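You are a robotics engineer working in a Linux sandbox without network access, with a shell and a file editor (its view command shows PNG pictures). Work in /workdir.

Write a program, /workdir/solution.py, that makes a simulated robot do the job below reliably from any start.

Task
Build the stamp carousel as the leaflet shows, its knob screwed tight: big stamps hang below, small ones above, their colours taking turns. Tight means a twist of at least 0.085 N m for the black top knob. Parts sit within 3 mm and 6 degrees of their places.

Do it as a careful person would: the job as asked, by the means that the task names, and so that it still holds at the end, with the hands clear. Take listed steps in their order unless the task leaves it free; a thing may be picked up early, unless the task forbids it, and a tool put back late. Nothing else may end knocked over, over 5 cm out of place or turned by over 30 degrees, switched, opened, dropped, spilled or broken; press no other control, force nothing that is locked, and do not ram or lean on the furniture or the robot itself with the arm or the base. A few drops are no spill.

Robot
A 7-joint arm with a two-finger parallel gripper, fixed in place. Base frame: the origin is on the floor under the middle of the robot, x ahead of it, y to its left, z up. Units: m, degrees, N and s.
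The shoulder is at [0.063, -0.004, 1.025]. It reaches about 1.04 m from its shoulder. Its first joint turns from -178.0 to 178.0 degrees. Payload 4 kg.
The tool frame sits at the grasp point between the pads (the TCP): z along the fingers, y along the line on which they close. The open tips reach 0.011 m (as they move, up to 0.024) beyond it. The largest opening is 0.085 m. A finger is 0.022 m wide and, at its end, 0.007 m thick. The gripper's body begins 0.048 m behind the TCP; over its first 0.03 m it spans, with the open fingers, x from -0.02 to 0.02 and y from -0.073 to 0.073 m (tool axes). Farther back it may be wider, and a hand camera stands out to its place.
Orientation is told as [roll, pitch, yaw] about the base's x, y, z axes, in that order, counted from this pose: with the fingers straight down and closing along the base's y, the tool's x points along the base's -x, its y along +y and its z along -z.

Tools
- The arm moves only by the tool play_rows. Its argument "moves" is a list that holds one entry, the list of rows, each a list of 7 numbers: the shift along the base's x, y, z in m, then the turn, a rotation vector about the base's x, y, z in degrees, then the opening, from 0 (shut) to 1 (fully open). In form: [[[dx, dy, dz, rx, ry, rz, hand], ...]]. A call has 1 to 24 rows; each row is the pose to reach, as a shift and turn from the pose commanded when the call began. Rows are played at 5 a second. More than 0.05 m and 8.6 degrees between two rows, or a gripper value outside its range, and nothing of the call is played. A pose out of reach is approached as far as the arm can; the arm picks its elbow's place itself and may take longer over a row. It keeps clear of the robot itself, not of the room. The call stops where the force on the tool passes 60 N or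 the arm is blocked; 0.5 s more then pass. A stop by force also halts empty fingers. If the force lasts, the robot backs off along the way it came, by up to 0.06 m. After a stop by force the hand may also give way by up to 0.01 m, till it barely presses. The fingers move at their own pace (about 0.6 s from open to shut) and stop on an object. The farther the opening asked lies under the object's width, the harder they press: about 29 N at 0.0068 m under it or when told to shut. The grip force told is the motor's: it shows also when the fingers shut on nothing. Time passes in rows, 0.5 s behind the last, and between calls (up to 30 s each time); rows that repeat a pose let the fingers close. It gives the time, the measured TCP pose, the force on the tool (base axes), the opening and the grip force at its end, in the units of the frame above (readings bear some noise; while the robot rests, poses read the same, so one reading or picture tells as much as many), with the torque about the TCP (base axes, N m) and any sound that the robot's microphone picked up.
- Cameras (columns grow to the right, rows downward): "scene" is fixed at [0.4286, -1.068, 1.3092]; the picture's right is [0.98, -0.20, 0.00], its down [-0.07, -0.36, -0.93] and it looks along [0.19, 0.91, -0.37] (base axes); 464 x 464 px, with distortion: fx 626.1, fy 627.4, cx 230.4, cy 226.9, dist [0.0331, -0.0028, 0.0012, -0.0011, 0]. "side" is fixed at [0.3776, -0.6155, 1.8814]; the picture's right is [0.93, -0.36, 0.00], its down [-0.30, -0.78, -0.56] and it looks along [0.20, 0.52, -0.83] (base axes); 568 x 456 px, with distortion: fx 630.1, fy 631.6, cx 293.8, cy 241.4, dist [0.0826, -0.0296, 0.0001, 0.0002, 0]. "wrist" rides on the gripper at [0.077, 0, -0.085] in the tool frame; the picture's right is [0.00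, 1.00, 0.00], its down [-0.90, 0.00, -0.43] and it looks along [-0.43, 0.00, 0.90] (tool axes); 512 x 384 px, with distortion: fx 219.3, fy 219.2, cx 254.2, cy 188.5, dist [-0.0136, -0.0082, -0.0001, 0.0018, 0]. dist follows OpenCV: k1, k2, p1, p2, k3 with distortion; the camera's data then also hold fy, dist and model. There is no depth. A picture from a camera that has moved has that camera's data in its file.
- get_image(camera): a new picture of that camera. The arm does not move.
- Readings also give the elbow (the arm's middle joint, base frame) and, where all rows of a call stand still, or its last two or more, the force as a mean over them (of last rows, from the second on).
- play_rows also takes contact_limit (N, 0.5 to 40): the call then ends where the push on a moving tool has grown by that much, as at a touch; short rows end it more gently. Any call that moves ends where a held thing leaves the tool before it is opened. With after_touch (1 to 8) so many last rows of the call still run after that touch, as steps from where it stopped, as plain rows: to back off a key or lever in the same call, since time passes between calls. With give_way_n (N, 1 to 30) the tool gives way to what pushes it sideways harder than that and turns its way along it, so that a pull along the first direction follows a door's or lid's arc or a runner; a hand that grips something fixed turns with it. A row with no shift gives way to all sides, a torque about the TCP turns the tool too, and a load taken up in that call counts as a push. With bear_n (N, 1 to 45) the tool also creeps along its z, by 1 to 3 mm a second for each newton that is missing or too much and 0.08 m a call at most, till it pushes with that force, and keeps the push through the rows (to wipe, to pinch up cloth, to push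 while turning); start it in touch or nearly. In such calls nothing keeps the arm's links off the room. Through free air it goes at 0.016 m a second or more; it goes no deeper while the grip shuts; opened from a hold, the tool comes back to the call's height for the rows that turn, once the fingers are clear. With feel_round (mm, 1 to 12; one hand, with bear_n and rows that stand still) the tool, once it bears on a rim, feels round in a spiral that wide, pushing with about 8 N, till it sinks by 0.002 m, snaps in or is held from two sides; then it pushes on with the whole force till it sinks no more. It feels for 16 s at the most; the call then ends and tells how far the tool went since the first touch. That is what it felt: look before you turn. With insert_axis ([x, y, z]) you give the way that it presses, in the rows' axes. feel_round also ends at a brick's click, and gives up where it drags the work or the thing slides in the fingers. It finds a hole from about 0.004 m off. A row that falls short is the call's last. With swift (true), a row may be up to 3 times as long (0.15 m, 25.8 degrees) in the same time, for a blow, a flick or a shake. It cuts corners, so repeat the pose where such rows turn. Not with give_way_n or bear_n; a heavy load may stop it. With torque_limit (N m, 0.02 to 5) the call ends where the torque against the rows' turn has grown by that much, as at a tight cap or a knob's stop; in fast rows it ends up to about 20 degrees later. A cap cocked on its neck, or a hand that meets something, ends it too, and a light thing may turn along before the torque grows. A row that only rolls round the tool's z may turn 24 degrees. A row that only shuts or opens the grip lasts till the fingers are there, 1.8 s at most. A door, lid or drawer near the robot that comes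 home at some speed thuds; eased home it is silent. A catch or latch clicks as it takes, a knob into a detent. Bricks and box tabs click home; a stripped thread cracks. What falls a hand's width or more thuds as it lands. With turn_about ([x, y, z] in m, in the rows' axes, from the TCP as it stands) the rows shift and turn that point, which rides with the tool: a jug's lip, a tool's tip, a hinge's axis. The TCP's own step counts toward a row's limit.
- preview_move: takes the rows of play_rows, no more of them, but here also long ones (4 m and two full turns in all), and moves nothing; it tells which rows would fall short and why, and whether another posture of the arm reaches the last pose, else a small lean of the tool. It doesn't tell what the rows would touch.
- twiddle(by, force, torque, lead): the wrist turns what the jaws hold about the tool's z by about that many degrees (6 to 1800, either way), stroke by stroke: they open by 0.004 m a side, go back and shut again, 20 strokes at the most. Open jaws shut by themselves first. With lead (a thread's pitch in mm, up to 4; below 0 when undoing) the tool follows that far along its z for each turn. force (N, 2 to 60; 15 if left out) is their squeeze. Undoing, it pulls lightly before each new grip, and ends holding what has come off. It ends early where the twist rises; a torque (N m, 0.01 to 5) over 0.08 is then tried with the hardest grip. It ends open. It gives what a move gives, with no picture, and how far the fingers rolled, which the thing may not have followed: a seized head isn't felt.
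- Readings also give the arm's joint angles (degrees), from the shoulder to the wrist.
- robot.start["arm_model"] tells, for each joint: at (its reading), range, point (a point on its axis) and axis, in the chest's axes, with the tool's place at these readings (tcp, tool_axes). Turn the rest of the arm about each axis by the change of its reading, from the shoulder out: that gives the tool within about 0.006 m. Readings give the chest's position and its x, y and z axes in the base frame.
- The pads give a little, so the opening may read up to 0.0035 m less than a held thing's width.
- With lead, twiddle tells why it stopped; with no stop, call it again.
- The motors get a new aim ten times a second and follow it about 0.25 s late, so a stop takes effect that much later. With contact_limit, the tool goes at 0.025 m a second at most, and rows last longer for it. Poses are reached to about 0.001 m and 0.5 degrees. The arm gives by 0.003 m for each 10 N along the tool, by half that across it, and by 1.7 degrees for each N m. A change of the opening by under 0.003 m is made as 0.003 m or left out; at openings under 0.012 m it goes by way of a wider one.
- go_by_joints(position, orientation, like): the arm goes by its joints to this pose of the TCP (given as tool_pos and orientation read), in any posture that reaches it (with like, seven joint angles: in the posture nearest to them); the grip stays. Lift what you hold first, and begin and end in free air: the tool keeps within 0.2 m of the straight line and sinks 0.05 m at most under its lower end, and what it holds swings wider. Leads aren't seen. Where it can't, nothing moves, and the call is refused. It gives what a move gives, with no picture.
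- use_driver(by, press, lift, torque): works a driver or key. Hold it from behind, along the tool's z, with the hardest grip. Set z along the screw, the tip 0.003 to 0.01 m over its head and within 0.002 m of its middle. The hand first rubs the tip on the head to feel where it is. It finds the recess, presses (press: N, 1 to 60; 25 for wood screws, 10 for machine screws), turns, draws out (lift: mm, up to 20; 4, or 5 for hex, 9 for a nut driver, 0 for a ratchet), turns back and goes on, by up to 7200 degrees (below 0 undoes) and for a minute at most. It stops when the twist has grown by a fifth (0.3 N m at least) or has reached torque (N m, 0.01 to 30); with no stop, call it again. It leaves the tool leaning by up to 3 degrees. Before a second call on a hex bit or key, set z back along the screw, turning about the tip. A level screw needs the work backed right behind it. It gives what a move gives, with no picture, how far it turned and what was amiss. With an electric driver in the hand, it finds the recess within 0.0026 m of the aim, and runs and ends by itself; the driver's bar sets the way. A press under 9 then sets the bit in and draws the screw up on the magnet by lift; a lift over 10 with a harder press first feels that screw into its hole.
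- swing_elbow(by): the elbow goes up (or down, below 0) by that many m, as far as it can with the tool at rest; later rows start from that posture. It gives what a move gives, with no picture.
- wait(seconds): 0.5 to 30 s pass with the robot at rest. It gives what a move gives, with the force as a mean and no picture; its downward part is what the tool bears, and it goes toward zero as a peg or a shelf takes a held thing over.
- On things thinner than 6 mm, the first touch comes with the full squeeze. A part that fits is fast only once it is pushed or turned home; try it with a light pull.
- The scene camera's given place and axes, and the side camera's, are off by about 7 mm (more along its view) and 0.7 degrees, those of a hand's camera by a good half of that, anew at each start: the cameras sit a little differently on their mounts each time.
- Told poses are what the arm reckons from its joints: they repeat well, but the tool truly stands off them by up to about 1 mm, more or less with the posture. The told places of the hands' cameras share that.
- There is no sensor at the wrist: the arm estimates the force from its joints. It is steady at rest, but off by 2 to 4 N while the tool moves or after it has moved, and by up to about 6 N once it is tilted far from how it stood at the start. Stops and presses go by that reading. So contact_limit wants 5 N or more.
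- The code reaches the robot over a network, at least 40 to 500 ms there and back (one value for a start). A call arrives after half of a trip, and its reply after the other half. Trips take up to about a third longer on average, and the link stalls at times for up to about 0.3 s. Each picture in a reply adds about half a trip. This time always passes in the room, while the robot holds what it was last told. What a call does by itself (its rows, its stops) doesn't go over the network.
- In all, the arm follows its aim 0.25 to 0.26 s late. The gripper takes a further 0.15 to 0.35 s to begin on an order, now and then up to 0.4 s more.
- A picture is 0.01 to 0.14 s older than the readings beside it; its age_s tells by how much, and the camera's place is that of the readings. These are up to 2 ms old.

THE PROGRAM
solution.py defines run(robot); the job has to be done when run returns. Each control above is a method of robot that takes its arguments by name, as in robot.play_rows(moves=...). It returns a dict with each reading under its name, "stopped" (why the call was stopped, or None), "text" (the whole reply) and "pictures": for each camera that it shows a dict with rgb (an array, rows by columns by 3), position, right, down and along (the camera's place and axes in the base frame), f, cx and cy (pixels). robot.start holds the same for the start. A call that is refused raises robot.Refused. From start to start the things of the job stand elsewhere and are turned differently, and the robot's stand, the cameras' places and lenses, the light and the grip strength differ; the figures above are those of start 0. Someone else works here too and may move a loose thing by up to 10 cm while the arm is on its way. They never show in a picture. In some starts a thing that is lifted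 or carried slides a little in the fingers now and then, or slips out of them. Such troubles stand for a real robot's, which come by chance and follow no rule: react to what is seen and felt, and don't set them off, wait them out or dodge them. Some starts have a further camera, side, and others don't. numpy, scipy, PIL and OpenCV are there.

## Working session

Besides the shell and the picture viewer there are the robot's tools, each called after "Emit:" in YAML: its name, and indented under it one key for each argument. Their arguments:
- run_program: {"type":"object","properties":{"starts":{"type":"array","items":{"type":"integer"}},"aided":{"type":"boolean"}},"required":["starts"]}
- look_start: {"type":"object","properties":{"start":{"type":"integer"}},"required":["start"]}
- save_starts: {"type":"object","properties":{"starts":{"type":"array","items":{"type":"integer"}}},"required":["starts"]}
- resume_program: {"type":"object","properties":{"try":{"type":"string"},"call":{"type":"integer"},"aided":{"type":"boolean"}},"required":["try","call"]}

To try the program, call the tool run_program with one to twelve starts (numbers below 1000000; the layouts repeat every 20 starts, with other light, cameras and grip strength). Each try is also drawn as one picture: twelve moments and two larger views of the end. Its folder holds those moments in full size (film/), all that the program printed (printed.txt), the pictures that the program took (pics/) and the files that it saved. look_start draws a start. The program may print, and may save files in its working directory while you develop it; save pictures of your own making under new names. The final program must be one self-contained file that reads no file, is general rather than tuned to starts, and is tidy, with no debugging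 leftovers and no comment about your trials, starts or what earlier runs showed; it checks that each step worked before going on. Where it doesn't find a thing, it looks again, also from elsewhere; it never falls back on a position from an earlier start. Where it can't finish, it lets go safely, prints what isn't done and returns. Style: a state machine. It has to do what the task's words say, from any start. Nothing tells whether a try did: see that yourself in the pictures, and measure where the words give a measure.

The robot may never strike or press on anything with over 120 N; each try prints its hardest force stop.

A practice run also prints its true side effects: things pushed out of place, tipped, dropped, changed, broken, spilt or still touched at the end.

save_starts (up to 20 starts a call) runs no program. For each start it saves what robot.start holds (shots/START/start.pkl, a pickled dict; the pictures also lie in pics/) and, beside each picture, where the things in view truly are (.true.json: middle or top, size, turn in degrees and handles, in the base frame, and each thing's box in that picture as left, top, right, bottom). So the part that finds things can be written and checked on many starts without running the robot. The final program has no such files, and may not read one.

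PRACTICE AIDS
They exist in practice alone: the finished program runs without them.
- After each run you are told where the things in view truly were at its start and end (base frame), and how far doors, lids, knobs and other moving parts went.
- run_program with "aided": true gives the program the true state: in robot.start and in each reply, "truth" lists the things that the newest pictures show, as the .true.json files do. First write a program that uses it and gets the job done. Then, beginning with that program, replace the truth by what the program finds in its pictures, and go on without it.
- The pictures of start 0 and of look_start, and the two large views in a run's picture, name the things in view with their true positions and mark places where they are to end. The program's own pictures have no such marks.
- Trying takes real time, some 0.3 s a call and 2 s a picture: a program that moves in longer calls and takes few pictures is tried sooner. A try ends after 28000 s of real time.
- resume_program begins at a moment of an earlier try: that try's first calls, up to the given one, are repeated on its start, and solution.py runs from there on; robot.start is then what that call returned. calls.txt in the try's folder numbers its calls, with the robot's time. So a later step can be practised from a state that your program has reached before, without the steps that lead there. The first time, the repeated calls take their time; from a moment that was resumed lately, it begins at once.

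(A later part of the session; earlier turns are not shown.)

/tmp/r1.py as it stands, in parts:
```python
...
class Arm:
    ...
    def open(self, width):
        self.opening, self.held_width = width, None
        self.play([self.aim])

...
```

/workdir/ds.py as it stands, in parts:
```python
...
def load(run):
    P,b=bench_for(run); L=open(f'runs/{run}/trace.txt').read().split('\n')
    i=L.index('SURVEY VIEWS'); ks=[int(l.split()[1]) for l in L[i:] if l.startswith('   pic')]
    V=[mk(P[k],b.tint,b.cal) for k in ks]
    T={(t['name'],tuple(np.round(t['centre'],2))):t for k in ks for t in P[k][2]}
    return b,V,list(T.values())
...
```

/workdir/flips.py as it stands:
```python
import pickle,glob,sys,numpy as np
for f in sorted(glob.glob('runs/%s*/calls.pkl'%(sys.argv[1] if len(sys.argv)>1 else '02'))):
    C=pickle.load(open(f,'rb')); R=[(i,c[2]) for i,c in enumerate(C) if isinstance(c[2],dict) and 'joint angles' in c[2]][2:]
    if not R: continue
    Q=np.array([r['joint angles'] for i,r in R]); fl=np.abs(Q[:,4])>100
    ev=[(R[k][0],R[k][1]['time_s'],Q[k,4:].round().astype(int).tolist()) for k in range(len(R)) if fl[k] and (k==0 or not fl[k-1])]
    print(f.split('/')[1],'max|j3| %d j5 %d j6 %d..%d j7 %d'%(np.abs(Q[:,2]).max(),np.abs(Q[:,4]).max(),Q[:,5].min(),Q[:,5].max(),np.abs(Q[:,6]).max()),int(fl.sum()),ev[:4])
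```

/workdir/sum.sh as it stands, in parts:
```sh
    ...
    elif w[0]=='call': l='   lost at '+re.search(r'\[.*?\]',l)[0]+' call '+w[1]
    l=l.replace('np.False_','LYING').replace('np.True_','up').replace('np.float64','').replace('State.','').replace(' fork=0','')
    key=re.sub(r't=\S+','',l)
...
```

Emit:
run_program:
  starts: [0,8,33,38,46,47]
  aided: true

```text
start 0: the program ran to its end; ended at 911 s after 425 calls; force stops 0; side effects: none; picture: runs/036_start0/film.png
truly, at the start (base frame, m): carousel foot middle [0.722, 0.023, 0.841], turned -89.0 degrees; steel sleeve middle [0.57, 0.081, 0.772], turned -89.0 degrees; white washer middle [0.623, 0.082, 0.754], turned -89.0 degrees; big stamp wheel middle [0.734, 0.198, 0.756], turned -89.0 degrees; big red stamp middle [0.622, 0.148, 0.773], turned -89.0 degrees; big blue stamp middle [0.564, 0.147, 0.773], turned -89.0 degrees; big red stamp middle [0.62, 0.21, 0.773], turned -89.0 degrees; big blue stamp middle [0.562, 0.209, 0.773], turned -89.0 degrees; big red stamp middle [0.56, 0.271, 0.773], turned -89.0 degrees; big blue stamp middle [0.618, 0.272, 0.773], turned -89.0 degrees; steel sleeve middle [0.573, -0.043, 0.772], turned -89.0 degrees; white washer middle [0.626, -0.041, 0.754], turned -89.0 degrees; small stamp wheel middle [0.751, -0.141, 0.756], turned -89.0 degrees; small green stamp middle [0.628, -0.107, 0.768], turned -89.0 degrees; small yellow stamp middle [0.57, -0.109, 0.768], turned -89.0 degrees; small green stamp middle [0.63, -0.169, 0.768], turned -89.0 degrees
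truly, at the end (base frame, m): carousel foot middle [0.721, 0.023, 0.841], turned -87.0 degrees; steel sleeve middle [0.722, 0.024, 0.871], turned -85.0 degrees; white washer middle [0.722, 0.023, 0.9], turned -131.0 degrees; big stamp wheel middle [0.722, 0.023, 0.831], turned -86.0 degrees; big red stamp middle [0.67, 0.049, 0.81], turned -147.0 degrees; big blue stamp middle [0.717, 0.08, 0.81], turned 153.0 degrees; big red stamp middle [0.77, 0.056, 0.81], turned 93.0 degrees; big blue stamp middle [0.774, -0.002, 0.81], turned 33.0 degrees; big red stamp middle [0.726, -0.034, 0.81], turned -26.0 degrees; big blue stamp middle [0.674, -0.01, 0.81], turned -86.0 degrees; steel sleeve middle [0.722, 0.023, 0.788], turned -101.0 degrees; white washer middle [0.722, 0.023, 0.817], turned -167.0 degrees; small stamp wheel middle [0.722, 0.023, 0.914], turned -88.0 degrees; small green stamp middle [0.686, 0.042, 0.896], turned -149.0 degrees; small yellow stamp middle [0.72, 0.063, 0.896], turned 151.0 degrees; small green stamp middle [0.756, 0.044, 0.896], turned 91.0 degrees
The carousel is built, and its knob is tight.

start 8: the program ran to its end; ended at 890 s after 447 calls; force stops 0; side effects: none; picture: runs/036_start8/film.png
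truly, at the start (base frame, m): carousel foot middle [0.71, 0.021, 0.841], turned -88.0 degrees; steel sleeve middle [0.559, 0.079, 0.772], turned -88.0 degrees; white washer middle [0.612, 0.08, 0.754], turned -88.0 degrees; big stamp wheel middle [0.722, 0.196, 0.756], turned -88.0 degrees; big red stamp middle [0.61, 0.146, 0.773], turned -88.0 degrees; big blue stamp middle [0.552, 0.144, 0.773], turned -88.0 degrees; big red stamp middle [0.608, 0.208, 0.773], turned -88.0 degrees; big blue stamp middle [0.55, 0.206, 0.773], turned -88.0 degrees; big red stamp middle [0.548, 0.268, 0.773], turned -88.0 degrees; big blue stamp middle [0.606, 0.27, 0.773], turned -88.0 degrees; steel sleeve middle [0.562, -0.045, 0.772], turned -88.0 degrees; white washer middle [0.615, -0.044, 0.754], turned -88.0 degrees; small stamp wheel middle [0.74, -0.143, 0.756], turned -88.0 degrees; small green stamp middle [0.617, -0.11, 0.768], turned -88.0 degrees; small yellow stamp middle [0.559, -0.111, 0.768], turned -88.0 degrees; small green stamp middle [0.619, -0.172, 0.768], turned -88.0 degrees
truly, at the end (base frame, m): carousel foot middle [0.71, 0.02, 0.841], turned -88.0 degrees; steel sleeve middle [0.71, 0.021, 0.871], turned -86.0 degrees; white washer middle [0.711, 0.02, 0.817], turned 47.0 degrees; big stamp wheel middle [0.711, 0.02, 0.831], turned -87.0 degrees; big red stamp middle [0.659, 0.047, 0.81], turned -148.0 degrees; big blue stamp middle [0.707, 0.078, 0.81], turned 152.0 degrees; big red stamp middle [0.759, 0.052, 0.81], turned 93.0 degrees; big blue stamp middle [0.762, -0.005, 0.81], turned 33.0 degrees; big red stamp middle [0.714, -0.037, 0.81], turned -26.0 degrees; big blue stamp middle [0.662, -0.012, 0.81], turned -87.0 degrees; steel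 sleeve middle [0.71, 0.021, 0.788], turned -55.0 degrees; white washer middle [0.71, 0.021, 0.9], turned -126.0 degrees; small stamp wheel middle [0.71, 0.021, 0.914], turned -90.0 degrees; small green stamp middle [0.675, 0.041, 0.896], turned -152.0 degrees; small yellow stamp middle [0.71, 0.061, 0.896], turned 149.0 degrees; small green stamp middle [0.746, 0.04, 0.896], turned 88.0 degrees
Setback in HANG: the part slipped out of the fingers
The carousel is built, and its knob is tight.

start 33: the program ran to its end; ended at 894 s after 428 calls; force stops 0; side effects: none; picture: runs/036_start33/film.png
truly, at the start (base frame, m): carousel foot middle [0.728, 0.018, 0.841], turned -88.0 degrees; steel sleeve middle [0.576, 0.076, 0.772], turned -88.0 degrees; white washer middle [0.629, 0.077, 0.754], turned -88.0 degrees; big stamp wheel middle [0.74, 0.193, 0.756], turned -88.0 degrees; big red stamp middle [0.627, 0.143, 0.773], turned -88.0 degrees; big blue stamp middle [0.569, 0.141, 0.773], turned -88.0 degrees; big red stamp middle [0.625, 0.205, 0.773], turned -88.0 degrees; big blue stamp middle [0.567, 0.203, 0.773], turned -88.0 degrees; big red stamp middle [0.566, 0.265, 0.773], turned -88.0 degrees; big blue stamp middle [0.624, 0.267, 0.773], turned -88.0 degrees; steel sleeve middle [0.58, -0.048, 0.772], turned -88.0 degrees; white washer middle [0.633, -0.047, 0.754], turned -88.0 degrees; small stamp wheel middle [0.757, -0.146, 0.756], turned -88.0 degrees; small green stamp middle [0.634, -0.113, 0.768], turned -88.0 degrees; small yellow stamp middle [0.576, -0.114, 0.768], turned -88.0 degrees; small green stamp middle [0.636, -0.175, 0.768], turned -88.0 degrees
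truly, at the end (base frame, m): carousel foot middle [0.727, 0.017, 0.841], turned -88.0 degrees; steel sleeve middle [0.727, 0.018, 0.871], turned -86.0 degrees; white washer middle [0.728, 0.017, 0.817], turned 72.0 degrees; big stamp wheel middle [0.728, 0.017, 0.831], turned -86.0 degrees; big red stamp middle [0.677, 0.043, 0.81], turned -147.0 degrees; big blue stamp middle [0.724, 0.073, 0.81], turned 152.0 degrees; big red stamp middle [0.775, 0.049, 0.81], turned 93.0 degrees; big blue stamp middle [0.779, -0.008, 0.81], turned 34.0 degrees; big red stamp middle [0.732, -0.04, 0.81], turned -27.0 degrees; big blue stamp middle [0.68, -0.015, 0.81], turned -86.0 degrees; steel sleeve middle [0.728, 0.018, 0.788], turned -101.0 degrees; white washer middle [0.728, 0.017, 0.9], turned -133.0 degrees; small stamp wheel middle [0.727, 0.018, 0.914], turned -88.0 degrees; small green stamp middle [0.693, 0.036, 0.896], turned -149.0 degrees; small yellow stamp middle [0.725, 0.057, 0.896], turned 151.0 degrees; small green stamp middle [0.761, 0.039, 0.896], turned 91.0 degrees
The carousel is built, and its knob is tight.

start 38: the program ran to its end; ended at 931 s after 428 calls; force stops 0; side effects: none; picture: runs/036_start38/film.png
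truly, at the start (base frame, m): carousel foot middle [0.725, 0.04, 0.841], turned -88.0 degrees; steel sleeve middle [0.573, 0.096, 0.772], turned -88.0 degrees; white washer middle [0.626, 0.098, 0.754], turned -88.0 degrees; big stamp wheel middle [0.735, 0.215, 0.756], turned -88.0 degrees; big red stamp middle [0.623, 0.164, 0.773], turned -88.0 degrees; big blue stamp middle [0.565, 0.162, 0.773], turned -88.0 degrees; big red stamp middle [0.621, 0.226, 0.773], turned -88.0 degrees; big blue stamp middle [0.563, 0.224, 0.773], turned -88.0 degrees; big red stamp middle [0.561, 0.286, 0.773], turned -88.0 degrees; big blue stamp middle [0.619, 0.288, 0.773], turned -88.0 degrees; steel sleeve middle [0.577, -0.027, 0.772], turned -88.0 degrees; white washer middle [0.63, -0.026, 0.754], turned -88.0 degrees; small stamp wheel middle [0.756, -0.124, 0.756], turned -88.0 degrees; small green stamp middle [0.632, -0.092, 0.768], turned -88.0 degrees; small yellow stamp middle [0.575, -0.094, 0.768], turned -88.0 degrees; small green stamp middle [0.635, -0.153, 0.768], turned -88.0 degrees
truly, at the end (base frame, m): carousel foot middle [0.725, 0.039, 0.841], turned -88.0 degrees; steel sleeve middle [0.725, 0.039, 0.871], turned -87.0 degrees; white washer middle [0.725, 0.039, 0.9], turned 131.0 degrees; big stamp wheel middle [0.725, 0.039, 0.831], turned -86.0 degrees; big red stamp middle [0.674, 0.064, 0.81], turned -147.0 degrees; big blue stamp middle [0.721, 0.097, 0.81], turned 152.0 degrees; big red stamp middle [0.772, 0.071, 0.81], turned 93.0 degrees; big blue stamp middle [0.776, 0.014, 0.81], turned 33.0 degrees; big red stamp middle [0.729, -0.018, 0.81], turned -27.0 degrees; big blue stamp middle [0.677, 0.006, 0.81], turned -87.0 degrees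; steel sleeve middle [0.725, 0.039, 0.788], turned -102.0 degrees; white washer middle [0.725, 0.039, 0.817], turned -168.0 degrees; small stamp wheel middle [0.725, 0.039, 0.914], turned -89.0 degrees; small green stamp middle [0.69, 0.058, 0.896], turned -150.0 degrees; small yellow stamp middle [0.725, 0.079, 0.896], turned 150.0 degrees; small green stamp middle [0.759, 0.06, 0.896], turned 91.0 degrees
The carousel is built, and its knob is tight.

start 46: the program ran to its end; ended at 888 s after 431 calls; force stops 0; side effects: none; picture: runs/036_start46/film.png
truly, at the start (base frame, m): carousel foot middle [0.717, 0.032, 0.841], turned -88.0 degrees; steel sleeve middle [0.565, 0.089, 0.772], turned -88.0 degrees; white washer middle [0.618, 0.091, 0.754], turned -88.0 degrees; big stamp wheel middle [0.729, 0.207, 0.756], turned -88.0 degrees; big red stamp middle [0.616, 0.157, 0.773], turned -88.0 degrees; big blue stamp middle [0.558, 0.155, 0.773], turned -88.0 degrees; big red stamp middle [0.614, 0.219, 0.773], turned -88.0 degrees; big blue stamp middle [0.556, 0.217, 0.773], turned -88.0 degrees; big red stamp middle [0.554, 0.279, 0.773], turned -88.0 degrees; big blue stamp middle [0.612, 0.281, 0.773], turned -88.0 degrees; steel sleeve middle [0.569, -0.035, 0.772], turned -88.0 degrees; white washer middle [0.622, -0.033, 0.754], turned -88.0 degrees; small stamp wheel middle [0.747, -0.132, 0.756], turned -88.0 degrees; small green stamp middle [0.624, -0.099, 0.768], turned -88.0 degrees; small yellow stamp middle [0.566, -0.101, 0.768], turned -88.0 degrees; small green stamp middle [0.626, -0.161, 0.768], turned -88.0 degrees
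truly, at the end (base frame, m): carousel foot middle [0.717, 0.031, 0.841], turned -88.0 degrees; steel sleeve middle [0.717, 0.032, 0.788], turned -123.0 degrees; white washer middle [0.717, 0.031, 0.817], turned 83.0 degrees; big stamp wheel middle [0.717, 0.032, 0.831], turned -86.0 degrees; big red stamp middle [0.665, 0.057, 0.81], turned -147.0 degrees; big blue stamp middle [0.713, 0.089, 0.81], turned 153.0 degrees; big red stamp middle [0.765, 0.064, 0.81], turned 94.0 degrees; big blue stamp middle [0.769, 0.006, 0.81], turned 33.0 degrees; big red stamp middle [0.722, -0.026, 0.81], turned -26.0 degrees; big blue stamp middle [0.669, -0.001, 0.81], turned -86.0 degrees; steel sleeve middle [0.717, 0.032, 0.871], turned -86.0 degrees; white washer middle [0.717, 0.031, 0.9], turned -114.0 degrees; small stamp wheel middle [0.717, 0.031, 0.914], turned -88.0 degrees; small green stamp middle [0.682, 0.05, 0.896], turned -149.0 degrees; small yellow stamp middle [0.716, 0.071, 0.896], turned 150.0 degrees; small green stamp middle [0.751, 0.053, 0.896], turned 91.0 degrees
The carousel is built, and its knob is tight.

start 47: the program ran to its end; ended at 941 s after 432 calls; force stops 0; side effects: none; picture: runs/036_start47/film.png
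truly, at the start (base frame, m): carousel foot middle [0.727, 0.021, 0.841], turned -89.0 degrees; steel sleeve middle [0.575, 0.079, 0.772], turned -89.0 degrees; white washer middle [0.628, 0.08, 0.754], turned -89.0 degrees; big stamp wheel middle [0.74, 0.196, 0.756], turned -89.0 degrees; big red stamp middle [0.627, 0.146, 0.773], turned -89.0 degrees; big blue stamp middle [0.569, 0.145, 0.773], turned -89.0 degrees; big red stamp middle [0.625, 0.208, 0.773], turned -89.0 degrees; big blue stamp middle [0.567, 0.207, 0.773], turned -89.0 degrees; big red stamp middle [0.566, 0.269, 0.773], turned -89.0 degrees; big blue stamp middle [0.624, 0.27, 0.773], turned -89.0 degrees; steel sleeve middle [0.579, -0.045, 0.772], turned -89.0 degrees; white washer middle [0.632, -0.043, 0.754], turned -89.0 degrees; small stamp wheel middle [0.756, -0.143, 0.756], turned -89.0 degrees; small green stamp middle [0.633, -0.109, 0.768], turned -89.0 degrees; small yellow stamp middle [0.575, -0.111, 0.768], turned -89.0 degrees; small green stamp middle [0.635, -0.171, 0.768], turned -89.0 degrees
truly, at the end (base frame, m): carousel foot middle [0.727, 0.02, 0.841], turned -88.0 degrees; steel sleeve middle [0.727, 0.021, 0.871], turned -86.0 degrees; white washer middle [0.727, 0.02, 0.9], turned -158.0 degrees; big stamp wheel middle [0.727, 0.02, 0.831], turned -87.0 degrees; big red stamp middle [0.676, 0.047, 0.81], turned -147.0 degrees; big blue stamp middle [0.724, 0.077, 0.81], turned 152.0 degrees; big red stamp middle [0.775, 0.052, 0.81], turned 93.0 degrees; big blue stamp middle [0.778, -0.005, 0.81], turned 32.0 degrees; big red stamp middle [0.731, -0.037, 0.81], turned -26.0 degrees; big blue stamp middle [0.679, -0.012, 0.81], turned -87.0 degrees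; steel sleeve middle [0.727, 0.021, 0.788], turned -102.0 degrees; white washer middle [0.728, 0.021, 0.817], turned -104.0 degrees; small stamp wheel middle [0.727, 0.021, 0.914], turned -90.0 degrees; small green stamp middle [0.693, 0.041, 0.896], turned -151.0 degrees; small yellow stamp middle [0.727, 0.061, 0.896], turned 148.0 degrees; small green stamp middle [0.761, 0.041, 0.896], turned 88.0 degrees
The carousel is built, and its knob is tight.
```

```bash
cd /workdir; python flips.py 036; grep -c go_by runs/036*/trace.txt; cat > endpos.py <<'E'
import pickle,glob,sys,numpy as np
np.set_printoptions(precision=1,suppress=True,linewidth=200)
for f in sorted(glob.glob('runs/%s*/calls.pkl'%sys.argv[1])):
    C=pickle.load(open(f,'rb')); T=[(c[2]['time_s'],c[2]['truth']) for c in C if isinstance(c[2],dict) and c[2].get('truth')]
    def yaw(name): return [(t,x['yaw']) for t,tr in T for x in tr if x['name']==name]
    f0=yaw('carousel foot'); w=yaw('big stamp wheel'); s=yaw('small stamp wheel')
    md=lambda a:round((a-f0[0][1]+30)%60-30,1)
    print(f.split('/')[1],'foot',f0[0][1],f0[-1][1],'big',[(int(t),md(y)) for t,y in w if t>430][::5],md(w[-1][1]),'small',md(s[-1][1]))
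    tr=T[-1][1]; c=np.array(next(x['centre'] for x in tr if 'foot' in x['name']))
    print('    ',[(x['name'].split()[1][0],round(np.hypot(*(np.array(x['centre'])-c)[:2])*1000,1),md(np.degrees(np.arctan2(*(np.array(x['centre'])-c)[1::-1])))) for x in tr if x['name'].endswith('stamp')])
E
python endpos.py 036 | sed 's/np.float64//g'
```

```text
036_start0 max|j3| 88 j5 70 j6 -46..107 j7 165 0 []
036_start33 max|j3| 75 j5 145 j6 -45..104 j7 162 11 [(208, 354.6, [-137, -22, 129])]
036_start38 max|j3| 79 j5 147 j6 -46..104 j7 162 11 [(208, 373.6, [-136, -24, 125])]
036_start46 max|j3| 70 j5 145 j6 -48..105 j7 161 9 [(46, 101.7, [127, 35, -122])]
036_start47 max|j3| 76 j5 159 j6 -47..105 j7 162 3 [(200, 360.0, [-134, 31, 112])]
036_start8 max|j3| 79 j5 147 j6 -49..101 j7 162 11 [(226, 359.4, [-140, -21, 130])]
runs/036_start0/trace.txt:1
runs/036_start33/trace.txt:2
runs/036_start38/trace.txt:2
runs/036_start46/trace.txt:2
runs/036_start47/trace.txt:2
runs/036_start8/trace.txt:2Traceback (most recent call last):
  File "/workdir/endpos.py", line 4, in <module>
    C=pickle.load(open(f,'rb')); T=[(c[2]['time_s'],c[2]['truth']) for c in C if isinstance(c[2],dict) and c[2].get('truth')]
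                                     ~~~~^^^^^^^^^^
KeyError: 'time_s'
```

```bash
cd /workdir && ls && wc -l src/*.py && cat build.sh && cat endpos.py
```

```text
__pycache__
arm2.py
build.sh
cal.pkl
cal0.py
cal_ref.pkl
dev.py
drops.py
ds.py
e1.py
e2.py
ed.py
endpos.py
exp1.py
exp10.py
exp2.py
exp3.py
exp4.py
exp5.py
exp6.py
exp7.py
exp8.py
exp9.py
fault_dev.py
flips.py
jl.py
kin.py
lib0.py
m0.npy
mkresume.py
pics
plan.json
runs
shapefit.py
shots
slid.pkl
slides.py
solution.py
src
src_v1
src_v2
src_v3
src_v4
src_v5
start0
stats.py
sum.sh
t.py
t10.py
t11.py
t12.py
t13.py
t14.py
t15.py
t16.py
t17.py
t18.py
t19.py
t2.py
t20.py
t3.py
t4.py
t5.py
t6.py
t7.py
t8.py
t9.py
tail_dev.py
tr.sh
util.py
v
  322 src/p1_models.py
  249 src/p2_vision.py
  166 src/p3_search.py
  233 src/p4_arm.py
  236 src/p5_bench.py
  154 src/p6_plans.py
  516 src/p7_job.py
 1876 total
#!/bin/bash
cd /workdir
case "$1" in
 final) cat src/p*.py > solution.py;;
 fault) cat src/p*.py tail_dev.py fault_dev.py $2 > solution.py; python - <<P
s=open('solution.py').read().replace("_js.load(open('/workdir/plan.json'))",open('plan.json').read().strip()); open('solution.py','w').write(s)
P
 ;;
 *) cat src/p*.py tail_dev.py > solution.py;;
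esac
python -m py_compile solution.py && (python -m pyflakes solution.py 2>/dev/null || true)
import pickle,glob,sys,numpy as np
np.set_printoptions(precision=1,suppress=True,linewidth=200)
for f in sorted(glob.glob('runs/%s*/calls.pkl'%sys.argv[1])):
    C=pickle.load(open(f,'rb')); T=[(c[2]['time_s'],c[2]['truth']) for c in C if isinstance(c[2],dict) and c[2].get('truth')]
    def yaw(name): return [(t,x['yaw']) for t,tr in T for x in tr if x['name']==name]
    f0=yaw('carousel foot'); w=yaw('big stamp wheel'); s=yaw('small stamp wheel')
    md=lambda a:round((a-f0[0][1]+30)%60-30,1)
    print(f.split('/')[1],'foot',f0[0][1],f0[-1][1],'big',[(int(t),md(y)) for t,y in w if t>430][::5],md(w[-1][1]),'small',md(s[-1][1]))
    tr=T[-1][1]; c=np.array(next(x['centre'] for x in tr if 'foot' in x['name']))
    print('    ',[(x['name'].split()[1][0],round(np.hypot(*(np.array(x['centre'])-c)[:2])*1000,1),md(np.degrees(np.arctan2(*(np.array(x['centre'])-c)[1::-1])))) for x in tr if x['name'].endswith('stamp')])
```

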